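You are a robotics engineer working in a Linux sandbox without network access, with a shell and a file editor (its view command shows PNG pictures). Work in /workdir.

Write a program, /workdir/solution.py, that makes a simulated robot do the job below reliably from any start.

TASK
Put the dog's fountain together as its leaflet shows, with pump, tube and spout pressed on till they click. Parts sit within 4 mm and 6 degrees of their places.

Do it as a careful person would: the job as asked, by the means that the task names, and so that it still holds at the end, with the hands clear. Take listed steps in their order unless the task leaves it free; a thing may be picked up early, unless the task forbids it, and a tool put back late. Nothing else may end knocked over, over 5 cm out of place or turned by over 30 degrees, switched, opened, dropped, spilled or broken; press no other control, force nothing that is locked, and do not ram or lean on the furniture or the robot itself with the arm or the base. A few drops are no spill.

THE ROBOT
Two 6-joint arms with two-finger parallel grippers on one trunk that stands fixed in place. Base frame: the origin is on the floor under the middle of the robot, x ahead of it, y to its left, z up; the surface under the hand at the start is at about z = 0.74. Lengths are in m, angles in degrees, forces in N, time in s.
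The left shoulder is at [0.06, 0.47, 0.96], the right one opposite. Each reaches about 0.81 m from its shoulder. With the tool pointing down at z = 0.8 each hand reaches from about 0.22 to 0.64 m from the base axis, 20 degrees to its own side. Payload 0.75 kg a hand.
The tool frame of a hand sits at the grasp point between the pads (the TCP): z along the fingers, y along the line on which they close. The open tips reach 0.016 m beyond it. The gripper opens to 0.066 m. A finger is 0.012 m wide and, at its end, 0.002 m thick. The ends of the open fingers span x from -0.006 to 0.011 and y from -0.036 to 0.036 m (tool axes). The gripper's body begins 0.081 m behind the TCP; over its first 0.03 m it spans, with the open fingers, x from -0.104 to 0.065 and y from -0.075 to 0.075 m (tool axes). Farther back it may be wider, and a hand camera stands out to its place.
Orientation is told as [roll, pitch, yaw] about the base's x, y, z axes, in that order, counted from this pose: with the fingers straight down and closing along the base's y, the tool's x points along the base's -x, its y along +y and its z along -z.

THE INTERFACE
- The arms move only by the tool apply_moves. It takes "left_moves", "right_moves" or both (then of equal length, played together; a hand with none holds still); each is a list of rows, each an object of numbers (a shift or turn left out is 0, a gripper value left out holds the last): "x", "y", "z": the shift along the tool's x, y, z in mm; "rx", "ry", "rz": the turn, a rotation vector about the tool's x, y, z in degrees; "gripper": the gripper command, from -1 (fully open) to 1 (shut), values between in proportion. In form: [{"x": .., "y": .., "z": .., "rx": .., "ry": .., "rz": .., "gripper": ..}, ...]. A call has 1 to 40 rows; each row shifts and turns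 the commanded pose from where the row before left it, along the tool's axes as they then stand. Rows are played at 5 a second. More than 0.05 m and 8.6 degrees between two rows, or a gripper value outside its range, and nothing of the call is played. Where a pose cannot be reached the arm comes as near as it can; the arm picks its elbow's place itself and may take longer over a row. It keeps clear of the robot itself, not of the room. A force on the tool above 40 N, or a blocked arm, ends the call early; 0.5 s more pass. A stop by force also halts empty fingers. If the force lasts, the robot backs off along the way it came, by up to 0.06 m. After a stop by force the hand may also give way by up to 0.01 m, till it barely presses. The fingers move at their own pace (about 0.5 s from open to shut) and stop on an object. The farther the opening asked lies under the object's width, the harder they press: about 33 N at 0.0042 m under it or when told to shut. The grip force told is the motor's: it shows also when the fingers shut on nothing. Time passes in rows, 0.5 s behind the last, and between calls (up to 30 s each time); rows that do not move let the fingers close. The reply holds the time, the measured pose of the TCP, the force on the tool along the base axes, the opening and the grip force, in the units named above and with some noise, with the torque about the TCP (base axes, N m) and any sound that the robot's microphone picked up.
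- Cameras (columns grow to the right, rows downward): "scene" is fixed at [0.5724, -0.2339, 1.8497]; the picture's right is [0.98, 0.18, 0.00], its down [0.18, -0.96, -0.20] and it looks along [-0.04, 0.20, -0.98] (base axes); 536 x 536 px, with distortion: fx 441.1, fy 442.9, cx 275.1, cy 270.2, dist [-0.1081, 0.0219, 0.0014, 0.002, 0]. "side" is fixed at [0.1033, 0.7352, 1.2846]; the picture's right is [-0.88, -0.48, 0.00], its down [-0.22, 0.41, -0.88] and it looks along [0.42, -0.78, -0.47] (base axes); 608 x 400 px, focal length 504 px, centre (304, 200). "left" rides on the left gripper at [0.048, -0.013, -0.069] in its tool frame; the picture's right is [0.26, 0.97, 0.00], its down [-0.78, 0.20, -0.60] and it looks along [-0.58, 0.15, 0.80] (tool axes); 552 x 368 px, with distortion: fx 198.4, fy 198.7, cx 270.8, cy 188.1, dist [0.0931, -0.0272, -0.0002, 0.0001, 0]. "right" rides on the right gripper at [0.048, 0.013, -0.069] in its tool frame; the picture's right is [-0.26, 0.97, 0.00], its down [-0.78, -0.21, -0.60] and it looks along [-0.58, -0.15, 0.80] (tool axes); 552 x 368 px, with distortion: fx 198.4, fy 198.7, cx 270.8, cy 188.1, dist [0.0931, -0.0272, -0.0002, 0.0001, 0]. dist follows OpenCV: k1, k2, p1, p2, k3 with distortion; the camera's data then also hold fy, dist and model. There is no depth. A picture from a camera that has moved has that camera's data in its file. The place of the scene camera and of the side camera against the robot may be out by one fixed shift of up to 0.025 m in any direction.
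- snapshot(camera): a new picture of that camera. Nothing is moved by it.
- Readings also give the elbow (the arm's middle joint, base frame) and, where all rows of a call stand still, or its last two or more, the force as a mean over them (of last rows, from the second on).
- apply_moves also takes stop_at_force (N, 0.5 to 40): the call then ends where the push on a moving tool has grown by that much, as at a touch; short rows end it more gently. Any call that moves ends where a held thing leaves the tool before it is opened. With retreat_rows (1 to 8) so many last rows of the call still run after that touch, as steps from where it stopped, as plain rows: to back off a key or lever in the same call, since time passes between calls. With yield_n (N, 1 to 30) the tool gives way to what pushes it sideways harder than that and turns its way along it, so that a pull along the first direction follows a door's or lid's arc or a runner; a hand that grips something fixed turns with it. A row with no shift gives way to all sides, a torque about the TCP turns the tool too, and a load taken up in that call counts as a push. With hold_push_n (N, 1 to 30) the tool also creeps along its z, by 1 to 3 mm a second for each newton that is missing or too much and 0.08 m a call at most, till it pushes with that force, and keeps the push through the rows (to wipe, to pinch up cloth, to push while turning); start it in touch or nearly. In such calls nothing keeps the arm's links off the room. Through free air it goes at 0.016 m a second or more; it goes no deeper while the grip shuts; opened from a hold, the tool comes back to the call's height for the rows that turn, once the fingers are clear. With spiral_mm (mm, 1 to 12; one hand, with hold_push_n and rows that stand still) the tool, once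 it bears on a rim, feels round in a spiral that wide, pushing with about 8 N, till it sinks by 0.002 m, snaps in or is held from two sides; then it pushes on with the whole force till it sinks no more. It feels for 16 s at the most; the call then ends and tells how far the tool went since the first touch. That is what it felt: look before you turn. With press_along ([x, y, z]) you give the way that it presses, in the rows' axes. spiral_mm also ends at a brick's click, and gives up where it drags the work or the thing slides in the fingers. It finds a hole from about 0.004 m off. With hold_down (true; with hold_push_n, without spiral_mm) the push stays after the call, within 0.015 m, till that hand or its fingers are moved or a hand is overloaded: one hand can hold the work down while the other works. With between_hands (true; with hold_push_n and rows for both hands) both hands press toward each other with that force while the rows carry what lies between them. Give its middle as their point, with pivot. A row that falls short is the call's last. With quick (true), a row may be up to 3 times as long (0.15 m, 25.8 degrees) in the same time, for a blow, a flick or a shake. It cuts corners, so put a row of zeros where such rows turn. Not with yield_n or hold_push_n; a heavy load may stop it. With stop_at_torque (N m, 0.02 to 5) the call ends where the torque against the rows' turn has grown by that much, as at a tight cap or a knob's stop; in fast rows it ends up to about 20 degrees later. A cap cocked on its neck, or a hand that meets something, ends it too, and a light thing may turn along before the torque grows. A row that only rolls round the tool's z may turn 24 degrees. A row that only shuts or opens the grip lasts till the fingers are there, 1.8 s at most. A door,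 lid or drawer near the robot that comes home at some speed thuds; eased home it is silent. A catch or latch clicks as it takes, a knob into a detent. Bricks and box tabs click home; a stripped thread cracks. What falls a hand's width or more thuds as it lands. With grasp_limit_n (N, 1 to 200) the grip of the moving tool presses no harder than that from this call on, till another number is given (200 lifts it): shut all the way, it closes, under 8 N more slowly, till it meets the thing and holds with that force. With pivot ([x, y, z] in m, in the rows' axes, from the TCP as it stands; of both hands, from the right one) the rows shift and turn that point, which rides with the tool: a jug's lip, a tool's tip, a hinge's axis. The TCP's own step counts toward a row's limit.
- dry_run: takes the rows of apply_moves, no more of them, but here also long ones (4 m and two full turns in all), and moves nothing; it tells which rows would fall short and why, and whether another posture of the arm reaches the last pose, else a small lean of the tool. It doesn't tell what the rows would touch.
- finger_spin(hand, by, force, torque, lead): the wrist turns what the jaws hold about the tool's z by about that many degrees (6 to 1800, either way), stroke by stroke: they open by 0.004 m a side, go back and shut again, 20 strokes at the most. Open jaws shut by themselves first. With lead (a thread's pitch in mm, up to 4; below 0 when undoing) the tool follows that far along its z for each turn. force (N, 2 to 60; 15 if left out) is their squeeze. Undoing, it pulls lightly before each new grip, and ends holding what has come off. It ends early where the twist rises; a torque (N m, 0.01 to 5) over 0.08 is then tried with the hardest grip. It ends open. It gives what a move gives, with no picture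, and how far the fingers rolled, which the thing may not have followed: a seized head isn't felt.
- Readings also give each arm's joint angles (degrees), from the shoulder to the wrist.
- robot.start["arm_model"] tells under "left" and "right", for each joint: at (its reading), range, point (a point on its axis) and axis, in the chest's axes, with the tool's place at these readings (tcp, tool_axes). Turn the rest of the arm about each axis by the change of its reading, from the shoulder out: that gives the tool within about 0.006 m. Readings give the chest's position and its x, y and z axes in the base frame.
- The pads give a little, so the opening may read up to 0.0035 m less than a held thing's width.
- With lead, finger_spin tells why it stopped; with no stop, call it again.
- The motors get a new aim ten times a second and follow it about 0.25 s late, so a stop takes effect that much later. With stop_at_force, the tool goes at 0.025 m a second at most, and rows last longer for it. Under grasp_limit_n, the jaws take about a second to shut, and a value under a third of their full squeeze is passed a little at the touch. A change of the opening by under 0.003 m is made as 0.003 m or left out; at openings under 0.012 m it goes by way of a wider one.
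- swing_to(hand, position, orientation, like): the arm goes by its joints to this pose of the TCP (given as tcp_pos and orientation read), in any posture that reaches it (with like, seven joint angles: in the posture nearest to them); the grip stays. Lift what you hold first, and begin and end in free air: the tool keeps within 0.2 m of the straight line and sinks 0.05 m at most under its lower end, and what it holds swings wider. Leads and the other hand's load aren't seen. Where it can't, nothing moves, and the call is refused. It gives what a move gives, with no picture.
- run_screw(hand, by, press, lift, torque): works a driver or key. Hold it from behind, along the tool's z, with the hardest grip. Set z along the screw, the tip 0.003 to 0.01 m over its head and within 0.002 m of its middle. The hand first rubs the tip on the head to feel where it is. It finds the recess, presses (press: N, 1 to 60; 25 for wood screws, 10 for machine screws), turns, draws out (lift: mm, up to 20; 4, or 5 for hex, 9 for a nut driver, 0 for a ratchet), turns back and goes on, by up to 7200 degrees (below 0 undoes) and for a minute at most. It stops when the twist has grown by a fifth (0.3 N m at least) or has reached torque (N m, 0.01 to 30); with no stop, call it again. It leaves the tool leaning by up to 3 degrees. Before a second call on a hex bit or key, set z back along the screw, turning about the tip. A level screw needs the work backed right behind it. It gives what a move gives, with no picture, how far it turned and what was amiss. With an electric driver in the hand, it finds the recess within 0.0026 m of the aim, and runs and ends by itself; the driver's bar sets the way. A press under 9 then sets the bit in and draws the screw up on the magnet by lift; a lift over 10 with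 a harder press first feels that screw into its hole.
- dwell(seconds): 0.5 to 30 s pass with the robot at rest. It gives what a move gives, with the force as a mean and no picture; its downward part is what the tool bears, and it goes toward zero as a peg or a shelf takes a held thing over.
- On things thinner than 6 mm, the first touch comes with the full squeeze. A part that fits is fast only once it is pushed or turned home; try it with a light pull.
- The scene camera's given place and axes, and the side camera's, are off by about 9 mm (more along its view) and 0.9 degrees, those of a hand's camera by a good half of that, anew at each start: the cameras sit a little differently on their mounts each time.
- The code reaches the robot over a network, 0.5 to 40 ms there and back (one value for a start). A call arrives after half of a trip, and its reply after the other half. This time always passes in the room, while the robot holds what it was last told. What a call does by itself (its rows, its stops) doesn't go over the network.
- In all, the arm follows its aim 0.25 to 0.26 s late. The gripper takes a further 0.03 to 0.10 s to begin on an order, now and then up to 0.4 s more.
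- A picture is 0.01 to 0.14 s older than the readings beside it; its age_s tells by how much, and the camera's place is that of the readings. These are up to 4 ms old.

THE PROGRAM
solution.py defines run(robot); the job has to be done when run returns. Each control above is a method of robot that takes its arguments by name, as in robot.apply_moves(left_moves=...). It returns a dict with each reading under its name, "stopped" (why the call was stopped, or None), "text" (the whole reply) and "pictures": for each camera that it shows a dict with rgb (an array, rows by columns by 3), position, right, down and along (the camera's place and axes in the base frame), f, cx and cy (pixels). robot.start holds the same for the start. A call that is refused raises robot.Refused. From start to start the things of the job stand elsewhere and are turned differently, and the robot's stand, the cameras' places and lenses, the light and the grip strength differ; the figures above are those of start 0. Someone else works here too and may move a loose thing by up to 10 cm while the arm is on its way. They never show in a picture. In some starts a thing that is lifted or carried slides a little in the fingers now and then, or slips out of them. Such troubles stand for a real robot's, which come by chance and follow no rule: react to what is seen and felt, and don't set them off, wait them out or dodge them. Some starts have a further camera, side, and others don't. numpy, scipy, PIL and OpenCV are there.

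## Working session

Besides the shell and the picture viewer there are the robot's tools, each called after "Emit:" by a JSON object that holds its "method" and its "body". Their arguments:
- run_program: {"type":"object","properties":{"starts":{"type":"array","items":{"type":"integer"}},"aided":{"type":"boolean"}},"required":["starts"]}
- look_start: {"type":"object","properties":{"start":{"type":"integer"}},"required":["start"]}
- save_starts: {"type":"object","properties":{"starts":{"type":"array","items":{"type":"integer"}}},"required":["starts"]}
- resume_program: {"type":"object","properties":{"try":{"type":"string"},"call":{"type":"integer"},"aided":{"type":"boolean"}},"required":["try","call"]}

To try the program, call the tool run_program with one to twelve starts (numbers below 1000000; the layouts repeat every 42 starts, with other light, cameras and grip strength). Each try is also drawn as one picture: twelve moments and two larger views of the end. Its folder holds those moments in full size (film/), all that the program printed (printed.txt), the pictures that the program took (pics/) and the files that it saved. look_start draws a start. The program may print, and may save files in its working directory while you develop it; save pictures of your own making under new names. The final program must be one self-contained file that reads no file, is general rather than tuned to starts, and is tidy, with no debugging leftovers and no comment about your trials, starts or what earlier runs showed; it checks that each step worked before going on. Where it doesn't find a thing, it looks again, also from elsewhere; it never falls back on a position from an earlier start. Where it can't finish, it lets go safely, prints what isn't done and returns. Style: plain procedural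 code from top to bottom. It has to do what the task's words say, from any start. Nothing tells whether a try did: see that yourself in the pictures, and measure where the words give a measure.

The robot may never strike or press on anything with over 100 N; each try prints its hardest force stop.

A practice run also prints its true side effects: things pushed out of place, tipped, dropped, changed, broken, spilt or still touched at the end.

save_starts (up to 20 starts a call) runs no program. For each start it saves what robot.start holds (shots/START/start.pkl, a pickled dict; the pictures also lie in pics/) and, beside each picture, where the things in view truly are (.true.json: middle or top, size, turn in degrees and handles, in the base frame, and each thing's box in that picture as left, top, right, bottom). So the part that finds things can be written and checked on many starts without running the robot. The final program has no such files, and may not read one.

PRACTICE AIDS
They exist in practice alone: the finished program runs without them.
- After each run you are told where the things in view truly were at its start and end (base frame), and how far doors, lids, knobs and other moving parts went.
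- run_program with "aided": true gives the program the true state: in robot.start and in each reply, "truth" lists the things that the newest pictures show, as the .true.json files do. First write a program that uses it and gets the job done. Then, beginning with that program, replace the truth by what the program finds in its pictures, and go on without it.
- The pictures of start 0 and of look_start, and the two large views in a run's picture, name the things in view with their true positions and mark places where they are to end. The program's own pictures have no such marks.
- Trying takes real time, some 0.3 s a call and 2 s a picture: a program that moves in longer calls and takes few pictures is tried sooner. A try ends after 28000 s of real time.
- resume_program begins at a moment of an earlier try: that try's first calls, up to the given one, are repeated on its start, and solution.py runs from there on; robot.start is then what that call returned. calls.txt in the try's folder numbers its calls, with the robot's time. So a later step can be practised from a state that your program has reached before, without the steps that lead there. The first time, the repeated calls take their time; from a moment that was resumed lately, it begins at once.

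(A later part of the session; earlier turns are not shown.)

```bash
cd /workdir/work; cat src/p5*.py src/p6*.py
```

```text
# ---------------------------------------------------------------- finding things

PARTS = ("basin", "tray", "plate", "ring", "cap", "first filter", "second filter", "pump", "tube")
GROUND = np.stack(np.meshgrid(np.arange(0.17, 0.72, 0.002), np.arange(-0.76, 0.66, 0.002), indexing="ij"), axis=-1)
# What stands out from above: its tone, its radius and its height.
SPOTS = {"basin": [(BLUE, 0.03, 0.07)], "tray": [(DARK, 0.009, 0.02)], "plate": [(DARK, 0.009, 0.02)],
         "filter": [(DARK, 0.026, 0.012)], "pump": [(DARK, 0.02, 0.02)], "ring": [(BLUE, 0.03, 0.015)],
         "cap": [(BLUE, 0.02, 0.018)], "tube": [(DARK, 0.005, 0.075), (BLUE, 0.01, 0.05)]}
# The least and the most brightness and blueness of each part, against the white in the picture.
COLOURS = {"basin": (0.15, 1.1, -0.03, 0.6), "tray": (0.4, 2, -0.2, 0.2), "plate": (0.3, 2, -0.2, 0.2),
           "filter": (0.05, 0.42, -0.15, 0.2), "pump": (0.1, 0.6, -0.15, 0.2), "ring": (0.15, 0.8, 0.2, 0.9),
           "cap": (0.3, 1.1, 0.25, 0.9), "tube": (0.38, 2, -0.22, 0.15), "board": (0, 9, -1, 1)}
# The tilts, in degrees, at which a round part may come to lie on a floor, or against something.
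FALLEN = {"tube": (90,), "pump": (90, 145), "cap": (53, 90, 180), "ring": (90,), "filter": (90,)}
PROPPED = {"tube": (55,), "pump": (), "cap": (), "ring": (20, 50), "filter": (15, 50)}
FLOORS = {"board": 0, "basin": 0.006, "tray": 0.0044, "plate": 0.01}


def top_view(view, height):
    """The tones as seen from straight above at this height, and where the picture has any."""
    points = apply(inverse(camera_pose(view)), np.dstack([GROUND, np.zeros(GROUND.shape[:2]) + height]))
    pixels = project(view, points)
    shown = ~view.covered[pixel_indices(view, pixels)] & (np.linalg.norm(points[..., :2], axis=-1) < 1.5 * points[..., 2])
    shown &= np.linalg.norm(points, axis=-1) < (0.38 if view.camera in HANDS else np.inf)
    return cv2.remap(view.tones, pixels.astype(np.float32), None, cv2.INTER_LINEAR, borderMode=cv2.BORDER_REPLICATE), shown


def floor_under(name, points):
    """The height on which this part would come to lie at each of the points."""
    if name in world.done or name == "basin":
        return np.full(points.shape[:-1], place_of(name)[2, 3] if name in world.done else BOARD_TOP)
    floor = np.full(points.shape[:-1], BOARD_TOP - 0.01 * SHAPES[kind_of(name)].round)
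    for other, height in FLOORS.items():
        if other != name and other in world.parts and world.parts[other].base not in HANDS:
            if other == "basin" and name in FLOORS:
                height = FITTINGS[name].seats[0][2, 3]
            inside = beyond_footprint(other, place_of(other), points) < 0
            floor[inside] = np.maximum(floor[inside], place_of(other)[2, 3] + height)
    return floor


def right_colour(view, kind, pose):
    where = pixel_indices(view, project(view, apply(pose, SHAPES[kind].flesh)))
    if view.covered[where].all():
        return True
    red, green, blue = np.median(view.rgb[where][~view.covered[where]], axis=0) / view.white
    darkest, brightest, least, most = COLOURS[kind]
    return darkest < (red + green + blue) / 3 < brightest and least < (blue - red) / (blue + red + 1e-6) < most


def is_convincing(view, kind, fit):
    """Whether a fit is good enough for a first sight from near by. The shaded side of a lying tube matches poorly."""
    pose = camera_pose(view) @ fit.pose
    if not is_askew(pose):
        return fit.share > 0.55 and right_colour(view, kind, fit.pose)
    least = 0.5 if kind == "tube" and abs(pose[2, 2]) < 0.12 else 0.62
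    return fit.share > least and fit.extent > 75 and right_colour(view, kind, fit.pose)


def merit(fit):
    return fit.share * fit.matched ** 0.2 if fit else 0


def is_refuted(kind, pose):
    alike = np.cos((25 if SHAPES[kind].round else 2.5) * DEG)
    return any(kind == other and np.linalg.norm(middle_of(kind, pose) - middle_of(kind, wrong)) < 0.015
               and abs(pose[:3, 2] @ wrong[:3, 2]) > alike and pose[2, 2] * wrong[2, 2] > -0.5 for other, wrong in world.refuted)


def could_rest(name, pose):
    """Whether a part could stay at this pose: it stands, lies on a floor or leans against something."""
    if not is_askew(pose) or resting(kind_of(name), pose)[0] is not pose:
        return True
    points = apply(pose, np.linspace(*np.split(SHAPES[kind_of(name)].hull, 2), 7))
    return any(distance_to(stay.kind, apply(inverse(place_of(other)), points)).min() < 8 * MM
               for other, stay in world.parts.items() if other not in (name, "board"))


def best_fit(view, name, groups, deviation):
    """The best likely fit, from one search near each group of guessed poses."""
    camera, kind = camera_pose(view), kind_of(name)
    fits = [match(view, lambda pose: shown_edges(view, name, pose), inverse(camera) @ np.array(group), spread_of(kind, group[0], deviation))
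            for group in groups]
    least = 0 if view.camera not in HANDS else 55 if SHAPES[kind].round else 200
    fits = [fit for fit in fits if fit and fit.extent > least and right_colour(view, kind, fit.pose)]
    return max((fit for fit in fits if could_rest(name, camera @ fit.pose) and not is_refuted(kind, camera @ fit.pose)),
               key=merit, default=None)


def resting(kind, pose):
    """What to expect of a loose part that is seen at this pose: its pose and the doubt about it."""
    middle = middle_of(kind, pose)
    floor = floor_under(kind, middle[None, :2])[0] if kind != "board" else BOARD_TOP
    if kind in ("board", "basin") or tilt_of(pose) < (10 if SHAPES[kind].round else 3) * DEG and abs(floor - BOARD_TOP) < MM:
        return pose_of([pose[0, 3], pose[1, 3], BOARD_TOP], about_z(yaw_of(pose))), doubt(50, 0.3, 0.2, 20)
    for tilt in FALLEN.get(kind, ()):
        rest = lying(kind, np.r_[middle[:2], floor], tilt * DEG, np.arctan2(pose[1, 2], pose[0, 2]))
        if abs(tilt_of(pose) - tilt * DEG) < 12 * DEG and abs(middle_of(kind, rest)[2] - middle[2]) < 0.01:
            return rest @ pose_of(0, about_z(yaw_of(inverse(rest) @ pose))), doubt(50, 1.5, 2.5, 20)
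    return pose, doubt(50, 7, 12, 20)


def adopt(view, name, fit):
    """Take a fit for the thing's new place. A fitted part takes the basin along, turned as little as may be."""
    pose = camera_pose(view) @ fit.pose
    if name in ("basin", *world.done) and name in world.parts:
        flip = pose_of(0, about_z(np.pi * (gap_between(pose, place_of(name))[1] > np.pi / 2)))
        moved = pose @ flip @ inverse(place_of(name)) @ place_of("basin")
        new_stay("basin", resting("basin", moved)[0], doubt(6, 0.3, 0.2, 3))
    else:
        record(view, new_stay(name, *resting(kind_of(name), pose)), fit)
        solve()


def find_board(view):
    tones, shown = top_view(view, BOARD_TOP)
    bright = shown & (tones[..., 0] < 0.55 * np.percentile(tones[shown][:, 0], 20))
    yellow = np.clip(128 + 200 * tones[..., 1] / np.minimum(tones[..., 0], -1), 108, 255).astype(np.uint8)
    limit = cv2.threshold(yellow[bright], 0, 255, cv2.THRESH_OTSU)[0]
    beige = cv2.morphologyEx((bright & (yellow > limit)).astype(np.uint8), cv2.MORPH_OPEN, np.ones((5, 5), np.uint8))
    cover_of_board = cv2.boxFilter(beige.astype(np.float32), -1, (430, 165), borderType=cv2.BORDER_CONSTANT)
    x, y = GROUND[np.unravel_index(np.argmax(cover_of_board), beige.shape)]
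    groups = [[pose_of([x, y + shift, BOARD_TOP], about_z(yaw * DEG)) for yaw in (-4, 0, 4)] for shift in (-0.04, 0, 0.04)]
    fit = best_fit(view, "board", groups, doubt(15, 12, 0.1, 2))
    if fit and fit.share > 0.2:
        adopt(view, "board", fit)
        return fit


def rim_contrast(channel):
    """How much bluer it is just inside than just outside of the basin's outline, in the best of all turns."""
    patch = GROUND[:151, :151] - GROUND[75, 75]
    outlines = [beyond_footprint("basin", pose_of(0, about_z(yaw * DEG)), patch) for yaw in range(0, 180, 8)]
    return np.max([cv2.filter2D(channel, -1, -np.sign(outline) * (np.abs(outline) < 0.012)) for outline in outlines], axis=0)


def blob_contrast(channel, radius):
    """How much a round patch stands out from all sides; an edge counts for little."""
    along_x, along_y = np.gradient(cv2.GaussianBlur(channel, (0, 0), 0.7 * radius / 0.002))
    (xx, xy), yy = np.gradient(along_x), np.gradient(along_y, axis=1)
    return -(xx + yy) - 0.7 * np.hypot(xx - yy, 2 * xy)


def peaks_of(contrast, allowed, radius, count):
    """The places of the highest peaks, on or near the board."""
    peaks = contrast >= cv2.dilate(contrast, np.ones((int(radius / 0.002) + 5,) * 2, np.uint8))
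    peaks &= allowed & (beyond_footprint("board", place_of("board"), GROUND) < 0.08)
    return list(GROUND[peaks][np.argsort(-contrast[peaks])[:count]])


def spots(view, name):
    """Places where something stands out as this part would. From far off, all other parts' places are left out;
    from near by, only the small ones'."""
    free = np.ones(GROUND.shape[:2], bool)
    for other, stay in world.parts.items():
        solid = stay.kind == kind_of(name) or stay.base is None and (view.camera == "scene" or other not in FLOORS)
        if solid and other not in (name, "board", "peg", "basin" * (name in world.done)) and tilt_of(stay.pose) < 30 * DEG:
            free &= beyond_footprint(stay.kind, place_of(other), GROUND) > 4 * MM
    for tone, radius, height in SPOTS[kind_of(name)]:
        tones, shown = top_view(view, floor_under(name, GROUND) + height)
        channel = tones @ tone.astype(np.float32)
        contrast = rim_contrast(np.clip(channel, 0, 25) * shown) if name == "basin" else blob_contrast(channel, radius)
        yield from peaks_of(contrast, free & shown, radius, 3 if name == "basin" else 6)


def lying_tubes(view):
    """Poses at which an even bar of the tube's size stands out from both sides and from beyond its ends."""
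    floor = floor_under("tube", GROUND)
    tones, shown = top_view(view, floor + 0.008)
    tones *= [1, 1.5, 1.5]
    contrasts = []
    for heading in HEADINGS[:18]:
        axes = about_z(heading)[:2, :2]
        box = np.all(np.abs((GROUND[:13, :13] - GROUND[6, 6]) @ axes) < [0.011, 0.004], axis=-1)
        means = cv2.filter2D(tones, -1, box / box.sum())

        def difference(*offsets):
            first, second = (np.roll(means, np.round(axes @ offset / 2).astype(int), (0, 1)) for offset in offsets)
            return np.sqrt(cv2.transform((first - second) ** 2, np.ones((1, 3)))) ** 0.5

        sides = [np.minimum(difference((x, 0), (x, -13)), difference((x, 0), (x, 13))) for x in (-23, 0, 23)]
        ends = [difference((x, 0), (2.2 * x, 0)) for x in (-23, 23)]
        uneven = np.hypot(difference((0, 0), (-23, 0)), difference((0, 0), (23, 0)))
        contrasts.append((sum(sides + ends) - np.max(sides + ends, axis=0)) / 4 - 0.35 * uneven)
    for place in peaks_of(np.max(contrasts, axis=0), shown, 0.02, 8):
        cell = tuple(np.round((place - GROUND[0, 0]) / 0.002).astype(int))
        yield lying("tube", np.r_[place, floor[cell]], 90 * DEG, HEADINGS[np.argmax([contrast[cell] for contrast in contrasts])])


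def lowered(kind, pose, ray, props):
    """The pose of a large part, moved along a ray till it bears on the board or on any of these points."""
    for _ in range(3):
        local = apply(inverse(pose), props)
        lift = local[beyond_footprint(kind, np.eye(4), local) < 0, 2].max(initial=BOARD_TOP - apply(pose, SHAPES[kind].hull)[:, 2].min())
        pose = shifted(pose, ray * lift / ray[2])
    return pose


def leaning_poses(view, name, point):
    """How a large part may lean on other things, with its collar in line with a point; also if the tube is in the collar."""
    ray = camera_pose(view)[:3, 3] - point
    for passed in ("board", "tube")[:1 + (beyond_footprint("basin", place_of("basin"), point) < -0.04)]:
        props = np.concatenate([corners_of(other) for other in world.parts if other not in (name, "board", passed)])
        for side in np.arange(0, 360, 90) * DEG:
            turns = [[about_z(yaw + side) @ about_x(tilt * DEG) @ about_z(-side) for tilt in range(0, 55, 5)] for yaw in HEADINGS[:18]]
            yield [min((lowered(name, pose_of(point, axes) @ pose_of([0, 0, -0.02]), ray, props) for axes in tilts),
                       key=lambda pose: pose[2, 3] - 0.012 * tilt_of(pose)) for tilts in turns]


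def changed_places(view, earlier):
    """Where two pictures of the scene camera differ most."""
    (tones, shown), (before, _) = top_view(view, BOARD_TOP + 0.02), top_view(earlier, BOARD_TOP + 0.02)
    change = np.linalg.norm(cv2.GaussianBlur(tones - before, (0, 0), 1.5), axis=-1)
    return peaks_of(blob_contrast(np.minimum(change, 30), 0.03), shown, 0.05, 4)


def cover_large_edges(view):
    """Leave out the edges of the large things: two of them side by side look like the tube."""
    covered = view.covered.astype(np.uint8)
    for name in FLOORS.keys() & world.parts.keys():
        pose = inverse(camera_pose(view)) @ place_of(name)
        covered[pixel_indices(view, project(view, apply(pose, shown_edges(view, name, pose)[:, 0])))] = 1
    view.covered = cv2.dilate(covered, np.ones((7, 7), np.uint8)) > 0
    view.slopes.clear()


def find_askew(view, name, points):
    """The best fits of a part that has fallen over near one of the points: on a floor, and against something."""
    kind = kind_of(name)
    if not SHAPES[kind].round:
        groups = [group for point in points[:5] for group in leaning_poses(view, name, point + [0, 0, 0.02])]
        return [best_fit(view, name, groups, doubt(5, 4, 4, 4))]
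    fallen, propped = ([[lying(kind, point, tilt * DEG, heading) for heading in HEADINGS[::2]] for point in points[:7] for tilt in tilts]
                       for tilts in (FALLEN[kind], PROPPED[kind]))
    if kind == "tube":
        fallen = fallen[:1] + [[pose] for pose in lying_tubes(view)]
        cover_large_edges(view)
    return [best_fit(view, name, fallen, doubt(7, 1.5, 1.5, 6)), best_fit(view, name, propped, doubt(8, 6, 7, 6))]


def find(view, name, hints=()):
    """Search the whole picture for a part: upright, and from near by also in its seat or fallen over."""
    kind, near = kind_of(name), view.camera in HANDS
    form, places = SHAPES[kind], np.array([*hints, *spots(view, name)]).reshape(-1, 2)
    points = np.c_[places, floor_under(name, places)]
    yaws = [0] if form.round else np.arange(0, 180, 12) * DEG
    groups = [[pose_of(point, about_z(yaw)) for yaw in yaws] for point in points]
    if near and name in ORDER and name not in world.done and FITTINGS[kind].mate in ("basin", *world.done):
        groups += [[place_of("basin") @ seat] for seat in free_seats(name)]
    fit = best_fit(view, name, groups, doubt(8 if kind == "basin" else 6, 3, 0.5, 0.01 if form.round else 4))
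    if near and name not in ("basin", *world.done) and not (fit and fit.share > 0.75):
        for askew in find_askew(view, name, points):
            if merit(askew) > 1.08 * merit(fit) and is_convincing(view, kind, askew):
                fit = askew
    if fit and (is_convincing(view, kind, fit) if near else fit.share > 0.45):
        adopt(view, name, fit)
        return fit
# ---------------------------------------------------------------- getting about

def held_by(hand):
    return next((name for name, stay in world.parts.items() if stay.base == hand), None)


def safe_height(hand):
    """The height of the TCP from which hand and load pass over everything."""
    load = held_by(hand)
    top = max([BOARD_TOP + SHAPES["tube"].height] + [corners_of(name)[:, 2].max() for name in world.parts if name != load])
    hang = tool_pose(hand)[2, 3] - corners_of(load)[:, 2].min() if load else 0
    return top + max(hang, TIP) + 0.03


def rise(hand):
    now = tool_pose(hand)
    if now[2, 3] < safe_height(hand) - 8 * MM:
        glide(hand, raised(now, safe_height(hand) - now[2, 3]), 0.02)


def travel(hand, goal):
    """Up, across with the joints turning evenly, and down to the goal."""
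    rise(hand)
    if world.arms[hand].adrift:
        anchor(hand)
    first, last = tool_pose(hand), within_reach(hand, raised(goal, max(0, safe_height(hand) - goal[2, 3])))
    start, end = world.arms[hand].q, joints_for(hand, last)
    count = int(max(gap_between(first, last)[0] / 0.035, np.abs(end - start).max() / (6 * DEG))) + 1
    poses = []
    for share in np.arange(1, count + 1) / count:
        pose = tool_pose(hand, start + share * (end - start))
        poses.append(within_reach(hand, raised(pose, first[2, 3] + share * (last[2, 3] - first[2, 3]) - pose[2, 3])))
    follow(hand, poses)
    if last[2, 3] > goal[2, 3]:
        glide(hand, goal, 0.02)


def park(hand):
    """Out of the way of the other arm and of the scene camera."""
    heading = np.sign(SHOULDER[hand][1]) * 25 * DEG
    pose = pose_of(SHOULDER[hand] + about_z(heading) @ [0.25, 0, 0.02], hand_axes(heading))
    if gap_between(tool_pose(hand), pose)[0] > 0.06:
        travel(hand, pose)


def take_turn(hand):
    park(HANDS[1 - HANDS.index(hand)])


def viewpoint(hand, point, spin, lean, distance):
    """A pose from which the hand's camera sees a point clear of the fingers."""
    axes = hand_axes(bearing(hand, point) + spin * DEG, lean * DEG)
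    pose = pose_of(point - axes @ (distance * unit(np.array([-0.22, 0, 1])) + mount(hand)[:3, 3]), axes)
    return within_reach(hand, raised(pose, max(0, safe_height(hand) + 0.01 - pose[2, 3])))


def distance_from(hand, point):
    return np.linalg.norm(np.asarray(point)[..., :2] - SHOULDER[hand][:2], axis=-1)
```

```bash
cd /workdir/work; cat src/p7*.py
```

```text
# ---------------------------------------------------------------- planning

def fitting(mate, seat, entries, home, grip, width, reach, relay, clicks=False, sides=(0,)):
    """How a part goes onto its mate, all in mm: the height of its foot above the basin's, the heights above
    that at which it enters something and under which it is in, the height and width at which it is held,
    how far beyond the arm's easy reach it can be fitted, and the cost of setting it down on the way."""
    return SimpleNamespace(mate=mate, seats=[pose_of([x * MM, 0, seat * MM]) for x in sides], entries=np.array(entries) * MM,
                           home=home * MM, grip=grip * MM, width=width * MM, reach=reach * MM, relay=relay, clicks=clicks)


FITTINGS = {"pump": fitting("basin", 6, [4], 3.3, 19, 39.8, 65, 1.5, clicks=True),
            "ring": fitting("pump", 11, [25], 6, 15, 57.6, 65, 1.5),
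            "tube": fitting("pump", 36, [10], 4.5, 42, 16, 115, 5, clicks=True),
            "tray": fitting("tube", 46, [66, 29], 6, 19, 29.5, 115, 3),
            "filter": fitting("tray", 50.4, [3.5], 2.5, 13.5, 52, 115, 1.5, sides=(-56, 56)),
            "plate": fitting("tube", 68, [44, 7], 4.5, 22, 31.5, 125, 3),
            "cap": fitting("tube", 102, [10], 5, 20, 41.5, 125, 1.5, clicks=True)}
ORDER = ("pump", "ring", "tube", "tray", "first filter", "second filter", "plate", "cap")
EASY_REACH = 0.58
MIDDLE = np.array([0.42, 0])                         # of the ground that both hands reach
HAND_BOXES = (((-27, 27), (-80, 80), (-99, -71)), ((40, 67), (-30, 30), (-88, -61)),
              ((-125, -45), (-35, 35), (-140, -92)), ((-40, 40), (-40, 40), (-200, -110)))
HAND_BODY = np.concatenate([np.stack(np.meshgrid(*[np.linspace(low, high, (high - low) // 18 + 2) for low, high in box]), -1).reshape(-1, 3)
                            for box in HAND_BOXES]) * MM
HEADINGS = np.arange(0, 360, 10) * DEG


def opening_for(name):
    """How wide the jaws open round a thing; less if it lies, as it may then be close to something."""
    if name == "basin":
        return 0.035
    return min(OPEN, FITTINGS[kind_of(name)].width + (0.01 if tilt_of(place_of(name)) > 45 * DEG else 0.018))


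def hand_points(width):
    corners = finger_corners(width)
    rings = np.concatenate([corners, (corners + np.roll(corners, 1, axis=2)) / 2], axis=2)
    return np.concatenate([np.linspace(rings[:, :-1], rings[:, 1:], 4, endpoint=False).reshape(-1, 3), HAND_BODY])


def layout(name, pose):
    """Where everything is if this thing is at that pose."""
    carried = {other: pose @ stay.pose for other, stay in world.parts.items() if stay.base == name}
    places = {**{other: place_of(other) for other in world.parts}, **carried, name: pose}
    return {**places, "corners": places["basin"]}


def clearance(tools, width, places):
    """The least gap between the hand at each of these poses and the things in their places."""
    points = np.einsum("nij,pj->npi", tools[:, :3, :3], hand_points(width)) + tools[:, None, :3, 3]
    gaps = points[..., 2] - (BOARD_TOP - 0.01)
    for name, pose in places.items():
        form, local = SHAPES[kind_of(name)], apply(inverse(pose), points)
        near = (np.abs(local[..., 0]) < form.half[0] + 0.015) & (np.abs(local[..., 1]) < form.half[1] + 0.015)
        near &= local[..., 2] < form.height + 0.015
        gaps[near] = np.minimum(gaps[near], distance_to(kind_of(name), local[near]))
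    return gaps.min(1)


def effort(hand, tools, slack=0.0):
    """How awkward these poses are for an arm, which must also be able to come to them from above."""
    lean, q = np.arccos(np.clip(-tools[..., 2, 2], -1, 1)) / DEG, joints_for(hand, tools) / DEG
    straightness = np.interp(stretch(hand, tools), [0.55, 0.562, 0.575, REACH], [0, 0.1, 0.45, 3])   # it makes the arm's aim unsteady
    costs = straightness + (lean / 30) ** 2 + (q[..., 5] / 110) ** 2 + (q[..., 3] / 50) ** 2
    able = (lean < 58 + 1000 * slack) & reachable(hand, tools, slack) & reachable(hand, raised(tools, 0.05), slack)
    return np.where(able, costs, np.inf)


def pose_costs(hand, tools, width, places, slack=0.0, lifts=(0,)):
    """The cost of each of these poses of the hand, among things in their places. Slack eases the margins;
    the hand must also be clear when it is lifted by so much."""
    costs, gaps = effort(hand, tools, slack), np.full(tools.shape[:-2], RIM)
    for pose in world.shunned:
        likeness = np.sum(tools[..., :3, :3] * pose[:3, :3], axis=(-2, -1)) - 3
        costs += 4 * np.exp(3 * likeness) * (np.linalg.norm(tools[..., :3, 3] - pose[:3, 3], axis=-1) < 0.02)
    for lift in lifts:
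        if (able := np.isfinite(costs)).any():
            gaps[able] = np.minimum(gaps[able], clearance(raised(tools[able], lift), width, places))
            costs[gaps < 1.5 * MM - slack / 2] = np.inf
    return costs + (np.maximum(0, 9 * MM - gaps) / (4 * MM)) ** 2


def grasp_costs(hand, name, pose, grasps, slack=0.0):
    """The cost of each way to hold a thing at this pose; a grasp is the tool's pose in the thing's frame."""
    return pose_costs(hand, pose @ grasps, opening_for(name), layout(name, pose), slack, (0, 0.01, 0.025) if is_askew(pose) else (0,))


def grasp_at(point, heading, lean):
    return pose_of(point, hand_axes(heading, lean)) @ pose_of(-PINCH)


def grasps_of(name, pose):
    """By heading and manner. The jaws close across the part's axis; one that has fallen over may be taken
    from any side, at other heights and by the very tips. The camera must not look straight down the tube."""
    kind = kind_of(name)
    leans, heights, depths = np.arange(-20, 56, 5), [FITTINGS[kind].grip], [0]
    if is_askew(pose):
        leans, depths = np.arange(-180, 180, 5), [0, -5.5 * MM]
        heights += {"tube": [0.012, 0.027, 0.054, 0.064], "cap": [0.015], "filter": [0.007]}.get(kind, [])
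    if kind == "tube":
        leans = leans[np.abs(wrap(leans + 30, 180)) >= 20]
    manners = [grasp_at([0, 0, height], 0, lean * DEG) @ pose_of([0, 0, depth]) for lean in leans for height in heights for depth in depths]
    return np.array([pose_of(0, about_z(heading)) for heading in HEADINGS])[:, None] @ manners


def cheapest(plans):
    return min((plan for plan in plans if plan and np.isfinite(plan.cost)), key=lambda plan: plan.cost, default=None)


def plan_move(name, source, targets, slack=0.0):
    """The easiest way to take a part from one pose to any of some others in one hand, or None."""
    grasps, plans = grasps_of(name, source), []
    for hand in HANDS:
        taking = grasp_costs(hand, name, source, grasps, slack)
        manners = np.isfinite(taking).any(0)
        for target in targets if manners.any() else []:
            giving = grasp_costs(hand, name, target, grasps[:, manners])
            giving = giving.min(0) if SHAPES[kind_of(name)].round else np.minimum(giving, np.roll(giving, len(HEADINGS) // 2, 0))
            costs = taking[:, manners] + giving
            best = np.unravel_index(np.argmin(costs), costs.shape)
            plans.append(SimpleNamespace(hand=hand, grasp=grasps[:, manners][best], target=target, cost=costs[best]))
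    return cheapest(plans)


def free_seats(name):
    taken = [world.parts[other].pose for other in world.done if kind_of(other) == kind_of(name)]
    return [seat for seat in FITTINGS[kind_of(name)].seats if all(gap_between(seat, pose)[0] > 0.03 for pose in taken)]


def plan_fitting(name, source):
    """The easiest way from a pose into a free seat, or None."""
    return plan_move(name, source, [place_of("basin") @ seat for seat in free_seats(name)])


def plan_release(hand, name, targets):
    """The easiest way to hold the part in a hand at one of these poses or their like turns, or None."""
    turns = np.array([pose_of(0, about_z(yaw)) for yaw in (HEADINGS if SHAPES[kind_of(name)].round else (0, np.pi))])
    places, plans = layout(name, place_of(name)), []
    del places[name]
    for target in targets:
        costs = pose_costs(hand, target @ turns @ inverse(world.parts[name].pose), opening_for(name), places, 6 * MM)
        plans.append(SimpleNamespace(target=target @ turns[np.argmin(costs)], cost=costs.min()))
    return cheapest(plans)


def room_at(name, places, yaw):
    """The gap that an upright thing would leave to all others at each of these places."""
    form = SHAPES[kind_of(name)]
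    gaps = np.full(places.shape[:-1], 0.1)
    for other, stay in world.parts.items():
        if other not in (name, "board") and stay.base is None:
            offsets = corners_of(other)[:, :2] - places[..., None, :]
            gaps = np.minimum(gaps, beyond_footprint(kind_of(name), pose_of(0, about_z(yaw)), offsets).min(-1))
            gaps = np.minimum(gaps, beyond_footprint(stay.kind, stay.pose, places) - form.half.min())
    return gaps


def strain(distance, kind):
    """A rough cost of working on a part at this distance from the shoulder."""
    share = np.maximum(distance - EASY_REACH, 0) / FITTINGS[kind].reach
    return 3 * share ** 2 + 40 * np.maximum(share - 1, 0)


def free_places(name, aside=False):
    """Poses on the board where a part could stand on its way to the basin, or out of the way; the handiest first."""
    kind, source, places = kind_of(name), place_of(name), GROUND[::8, ::8].reshape(-1, 2)
    form = SHAPES[kind]
    places = places[beyond_footprint("board", place_of("board"), places) < -min(form.half[0] + 0.015, 0.05)]
    first = min(HANDS, key=lambda hand: distance_from(hand, source[:3, 3]))
    rough = np.min([strain(distance_from(hand, places), "pump") + strain(distance_from(hand, place_of("basin")[:3, 3]), kind) for hand in HANDS], axis=0)
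    if aside:
        rough = np.where(np.linalg.norm(places - MIDDLE, axis=1) < 0.22, np.inf, 0)
    rough += strain(distance_from(first, places), "cap") + np.linalg.norm(places - source[:2, 3], axis=1)
    choices = []
    for yaw in [0] if form.round else np.arange(0, 180, 20) * DEG:
        room = room_at(name, places, yaw)
        costs = np.where(room > 0.012, rough + (np.maximum(0, 0.06 - room) / 0.03) ** 2, np.inf)
        for _ in range(6 if form.round else 1):
            best = np.argmin(costs)
            choices.append((costs[best], pose_of([*places[best], BOARD_TOP], about_z(yaw))))
            costs[np.linalg.norm(places - places[best], axis=1) < 0.04] = np.inf
    return [spot for cost, spot in sorted(choices, key=lambda choice: choice[0]) if np.isfinite(cost)]


def plan_relay(name, direct_cost):
    """The easiest way to a free place from which the part is then much easier to fit, or None."""
    plans = []
    for spot in free_places(name):
        if (plan := plan_move(name, place_of(name), [spot])) and (onward := plan_fitting(name, spot)):
            plan.cost += onward.cost
            if onward.cost < direct_cost - 3 and plan.cost < direct_cost + 2:
                plans.append(plan)
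    return cheapest(plans)


def plan_clearing():
    """A small part that takes up the ground between the arms, and a way to put it aside; else two Nones."""
    away = {name: np.linalg.norm(place_of(name)[:2, 3] - MIDDLE) for name in ORDER
            if name not in world.done and SHAPES[kind_of(name)].round and name != "tube"}
    for name in sorted(away, key=away.get):
        if away[name] < 0.2 and (plan := plan_move(name, place_of(name), free_places(name, aside=True))):
            return name, plan
    return None, None


def askew_places(name):
    """Sets of poses at the free places: upright, then leaning ever more. A tube that does not stand, lies."""
    kind, spots = kind_of(name), free_places(name)
    yield spots
    for tilt in () if not SHAPES[kind].round else (90,) if kind == "tube" else (15, 30, 45, 60, 75, 90, 100, 145, 180):
        yield [lying(kind, spot[:3, 3], tilt * DEG, heading) for spot in spots[:3] for heading in HEADINGS[::3]]


def plan_righting(name, slack):
    """The way to a free place that leaves a fallen part the most upright, or else best placed for that."""
    kind, source = kind_of(name), place_of(name)
    if not any(np.isfinite(grasp_costs(hand, name, source, grasps_of(name, source), slack)).any() for hand in HANDS):
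        return None
    for spots in askew_places(name):
        if spots and tilt_of(spots[0]) > max(tilt_of(source) - 20 * DEG, 80 * DEG):
            onward = [plan_move(name, spot, [lying(kind, np.r_[spot[:2, 3], BOARD_TOP], tilt_of(spot) - (90 if kind == "tube" else 60) * DEG, 0)])
                      for spot in spots]
            spots = [spot for spot, plan in zip(spots, onward) if plan and plan.cost < cheapest(onward).cost + 3]
        if plan := plan_move(name, source, spots, slack):
            return plan
    return None


def plan_stroke(hand):
    """Poses of the shut fingers that draw the high side of a wedged ring outward from within, or None."""
    ring = place_of("ring")
    frame = pose_of(place_of("pump")[:3, 3], about_z(np.arctan2(-ring[1, 2], -ring[0, 2])))
    edge = apply(inverse(frame) @ ring, 0.0215 * unit(ring[2, :3] * [1, 1, 0]) + [0, 0, 0.022]) / MM
    over_nipple = [(x, 0, 43 + (11 - x) / 3) for x in np.arange(11, edge[0] - 11, -4)[::-1]]
    way = apply(frame, MM * np.array(over_nipple + [(11.5, 0, 36), (15, 0, 35), (18.5, 0, 34.5), (22, 0, 34), (22, 0, 34)]))
    tools = np.array([pose_of(way[-1], frame[:3, :3] @ about_y(aside * DEG) @ hand_axes(heading * DEG, lean * DEG))
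                      for heading in (-100, -90, -80, 80, 90, 100) for lean in range(-30, 31, 5) for aside in range(-20, 21, 10)])
    tools = tools @ pose_of(-FINGERTIPS)
    places = {name: place_of(name) for name in world.parts if name not in ("ring", "pump")}
    costs = pose_costs(hand, tools, 0, places) + (tools[:, :3, 2] @ frame[:3, 0] / 0.2) ** 2
    return [shifted(tools[np.argmin(costs)], point - way[-1]) for point in way] if np.isfinite(costs.min()) else None


def basin_costs(places, yaw, names):
    """A rough cost of fitting these parts with the basin at each of the places."""
    total = (np.maximum(0, 0.04 - room_at("basin", places, yaw)) / 0.035) ** 2
    for name in names:
        kind, source = kind_of(name), place_of(name)[:3, 3]
        for seat in FITTINGS[kind].seats:
            away = {hand: distance_from(hand, places + (about_z(yaw) @ seat[:3, 3])[:2]) for hand in HANDS}
            ways = [strain(np.maximum(away[hand], distance_from(hand, source)), kind) for hand in HANDS]
            ways += [strain(away[hand], kind) + FITTINGS[kind].relay for hand in HANDS]
            total += np.min(ways, axis=0) / len(FITTINGS[kind].seats)
    return total


def basin_grasps():
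    """Pinches of the basin's wall."""
    x, y = SHAPES["basin"].half - 2 * MM
    walls = [([along, side * y, 0.062], 0) for side in (-1, 1) for along in (-0.05, 0, 0.05)]
    walls += [([side * x, along, 0.062], 90) for side in (-1, 1) for along in (-0.03, 0, 0.03)]
    return np.array([grasp_at(point, (heading + flip) * DEG, lean * DEG)
                     for point, heading in walls for flip in (0, 180) for lean in (-10, 0, 10, 20, 30)])


def plan_shift(names, gain):
    """A slide of the basin to where these parts are easier to fit, if one is worth that much; else None."""
    now = place_of("basin")
    shifts = np.stack(np.meshgrid(*[np.arange(-0.2, 0.201, 0.01)] * 2), -1).reshape(-1, 2)
    shifts = shifts[beyond_footprint("board", place_of("board"), now[:2, 3] + shifts) < -0.04]
    present = basin_costs(now[None, :2, 3], yaw_of(now), names)[0]
    least_room = min(0.012, room_at("basin", now[None, :2, 3], yaw_of(now))[0] - MM)
    choices = []
    for swing in np.arange(-45, 46, 15) * DEG:
        costs = basin_costs(now[:2, 3] + shifts, yaw_of(now) + swing, names) + 3 * np.linalg.norm(shifts, axis=1) + 0.7 * abs(swing)
        free = np.flatnonzero(costs < present - gain)
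        for share in np.linspace(1, 0.1, 10):
            free = free[room_at("basin", now[:2, 3] + share * shifts[free], yaw_of(now) + share * swing) > (0.012 if share == 1 else least_room)]
        choices += [(costs[i], pose_of(now[:3, 3] + [*shifts[i], 0], about_z(swing) @ now[:3, :3])) for i in free]
    grasps = basin_grasps()
    off_middle = np.abs(grasps @ np.r_[PINCH, 1])[:, :2].min(1)
    taking = {hand: grasp_costs(hand, "basin", now, grasps) + off_middle / 0.05 for hand in HANDS}
    for _, target in sorted(choices, key=lambda choice: choice[0])[:150]:
        plans = []
        for hand in HANDS:
            if len(able := np.flatnonzero(np.isfinite(taking[hand]))):
                costs = taking[hand][able] + grasp_costs(hand, "basin", target, grasps[able])
                plans.append(SimpleNamespace(hand=hand, grasp=grasps[able[np.argmin(costs)]], target=target, cost=costs.min()))
        if plan := cheapest(plans):
            return plan
    return None
```

```bash
cd /workdir/work; cat src/p8*.py
```

```text
# ---------------------------------------------------------------- looking

# How a part may have moved since it was last seen: if loose; if in a hand or on the basin; at any time in a hand.
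SHIFTS = [doubt(8, 1, 1, 4)]
SLIPS = [doubt(1, 1, 1, 11), doubt(1, 3, 9, 3), doubt(1, 9, 3, 3), doubt(4, 8, 12, 5)]
CREEP = np.r_[np.array([0.25, 0.15, 2.5]) * MM, np.array([0.5, 1.5, 1.5]) * DEG]
# A ring that has caught on the pump: its tilt, and how far its middle is then beside and above the pump's foot.
WEDGES = np.array([(12, 1.3, 27.5), (17, 2.2, 29.5), (22, 3.7, 30), (29, 6, 30.5), (36, 8.6, 30), (45, 15, 29.5), (54, 20, 29)]) * [DEG, MM, MM]


def picture(camera):
    """Pictures lag behind the readings, so the arms come to rest first."""
    take_readings(world.robot.dwell(seconds=0.5))
    reply = world.robot.snapshot(camera=camera)
    listen(reply)
    return view_from(camera, reply["pictures"][camera])


def is_expected(fit):
    return fit is not None and fit.surprise < 25


def resting_stay(name):
    """The stay that changes when this part is moved: a fitted part goes with the basin."""
    return world.parts["basin" if name in world.done else name]


def lose(name):
    """Forget where a part is, but not where it was."""
    world.losses.insert(0, (name, middle_of(kind_of(name), place_of(name))[:2]))
    del world.parts[name]


def refute(name):
    """What was taken for this part is something else."""
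    world.refuted.append((kind_of(name), place_of(name)))
    lose(name)


def loosen(stay, deviation):
    """Allow for a thing having shifted by about so much since it was last seen."""
    pose = stay.pose
    if stay.base is None:
        pose, at_rest = resting(stay.kind, pose)
        deviation = np.r_[deviation[:2], at_rest[2:5], deviation[5]]
    loosened = new_stay(stay.name, pose, deviation, stay.base)
    loosened.seen = stay.seen
    return loosened


def look(hand, *wanted, fingers=False):
    """Learn from all that a hand's camera shows. Returns whether it shows the wanted things."""
    view = picture(hand)
    if fingers:
        sight_fingers(view)
    eye, missing = camera_pose(view)[:3, 3], set(wanted)
    names = [name for name in PARTS if name in world.parts and world.parts[name].base in (None, "basin", hand)]
    for name in sorted(names, key=lambda name: np.linalg.norm(place_of(name)[:3, 3] - eye) ** 2 / SHAPES[kind_of(name)].half[0]):
        before, fit = dict(world.parts), sight(view, name)
        stay, mover = world.parts[name], resting_stay(name)
        for deviation in (SHIFTS if mover.base is None else SLIPS) if name in wanted else ():
            if not is_expected(fit):
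                loosen(mover, deviation)
                fit = sight(view, name)
        if is_expected(fit) and fit.matched > 15 and (stay.seen or stay.base or is_convincing(view, stay.kind, fit)):
            record(view, world.parts[name], fit)
            resting_stay(name).seen = True
            missing.discard(name)
            if fingers or name in wanted:
                solve(2)
        else:
            world.parts = before
    solve(2)
    for name in missing:
        resting_stay(name).seen = False
    return not missing


def look_for_wedge(hand):
    """Whether the ring is seen to have caught on the pump; if so, its place is taken from the picture."""
    world.parts.pop("ring", None)
    look(hand)
    view, pump = picture(hand), place_of("pump")
    leaning = [pose_of([beside, 0, above], about_y(tilt)) @ pose_of([0, 0, -0.011]) for tilt, beside, above in WEDGES]
    groups = [[pump @ pose_of(0, about_z(heading)) @ pose for heading in HEADINGS[::2]] for pose in leaning]
    fit = best_fit(view, "ring", groups + [[place_of("basin") @ FITTINGS["ring"].seats[0]]], doubt(1, 1.2, 2, 3))
    if fit and fit.share > 0.55 and tilt_of(pose := camera_pose(view) @ fit.pose) > 8 * DEG:
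        record(view, new_stay("ring", pose, doubt(2, 2, 3, 2)), fit)
        world.parts["ring"].seen = True
    return "ring" in world.parts


def look_at(hand, name, spin=0, lean=15, distance=0.24, **options):
    take_turn(hand)
    travel(hand, viewpoint(hand, middle_of(kind_of(name), place_of(name)), spin, lean, distance))
    return look(hand, name, **options)


def nearest_hand(place):
    return min(HANDS, key=lambda hand: distance_from(hand, place))


def fountain_top():
    """The large part by which the fountain shows from above."""
    return next((name for name in ("plate", "tray") if name in world.done), "basin")


def loose_parts():
    """The fountain as far as it is built, and the parts that are not yet fitted."""
    return [fountain_top()] + [name for name in PARTS[1:] if name not in world.done]


def overlook():
    """With both arms out of the way, bring the loose parts' places up to date from the scene camera."""
    for hand in HANDS:
        park(hand)
    view = picture("scene")
    if "board" not in world.parts and not find_board(view):
        raise Trouble("the board is not in sight")
    gone = [name for name in loose_parts() if name not in world.parts or not is_expected(sight(view, name))]
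    former = {name: world.parts.pop(name) for name in gone if name != fountain_top() and name in world.parts}
    for name in gone:
        if name in former and is_askew(former[name].pose) or not find(view, name) and name in former:
            world.parts[name] = former[name]
            former[name].seen = False
    return view


def sweep(name, overview):
    """Search for a part with the hands' cameras, from ever other sides: at the likely places, then all along the board."""
    places = [place for lost, place in world.losses if lost == name][:2]
    places += changed_places(overview, world.overview)[:2] if world.overview else []
    places += [place_of("basin")[:2, 3]] * 3 if "basin" in world.parts else []
    places += list(spots(overview, name))[:3]
    places += [apply(place_of("board"), [x, y, 0])[:2] for y in (0.3, 0.1, -0.1, -0.3) for x in (-0.08, 0.08)]
    for place in places:
        hand = nearest_hand(place)
        take_turn(hand)
        travel(hand, viewpoint(hand, np.r_[place, BOARD_TOP], next(world.spins), -3, 0.26 if SHAPES[kind_of(name)].round else 0.33))
        if find(picture(hand), name, [place]):
            return True
    return False


def verify(name):
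    """Whether a part has been seen from near by where it is taken to be, or can be seen there now."""
    if name not in world.parts:
        return False
    hand = nearest_hand(place_of(name)[:3, 3])
    angles = ((70, -5), (-60, 0), (130, -5), (-130, -5), (0, -10)) if is_askew(place_of(name)) else ((0, 15), (40, 25))
    return resting_stay(name).seen or any(look_at(hand, name, spin, lean) for spin, lean in angles)


def locate(name, overview):
    """Whether a part can be made sure of, where it is taken to be or else after a search."""
    for _ in range(7):
        if verify(name):
            return True
        if name in world.parts and name != fountain_top():
            refute(name)
        if not sweep(name, overview):
            break
    return False


def survey():
    """Make sure of where the loose parts are: found from above and seen from near by."""
    view = overlook()
    missing = next((name for name in loose_parts() if not locate(name, view)), None)
    world.refuted.clear()
    if missing:
        raise Trouble(f"the {missing} is not in sight")
    world.overview = view


def get_bearings():
    """Learn each arm's errors by looking at a large part from several sides."""
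    overlook()
    for hand in HANDS:
        large = [name for name in ("tray", "plate", "basin") if name in world.parts]
        if not large:
            raise Trouble("the fountain's parts are not in sight")
        name = min(large, key=lambda name: distance_from(hand, place_of(name)[:3, 3]))
        for spin, lean in ((0, 15), (70, 0), (-45, 30)):
            look_at(hand, name, spin, lean, fingers=True)
        take_turn(hand)
        travel(hand, viewpoint(hand, apply(place_of("board"), [-0.06, 0, 0]), 0, 15, 0.24))
        look(hand)
    survey()
    new_stay("peg", place_of("tube"), doubt(1, 1, 1, 1))
```

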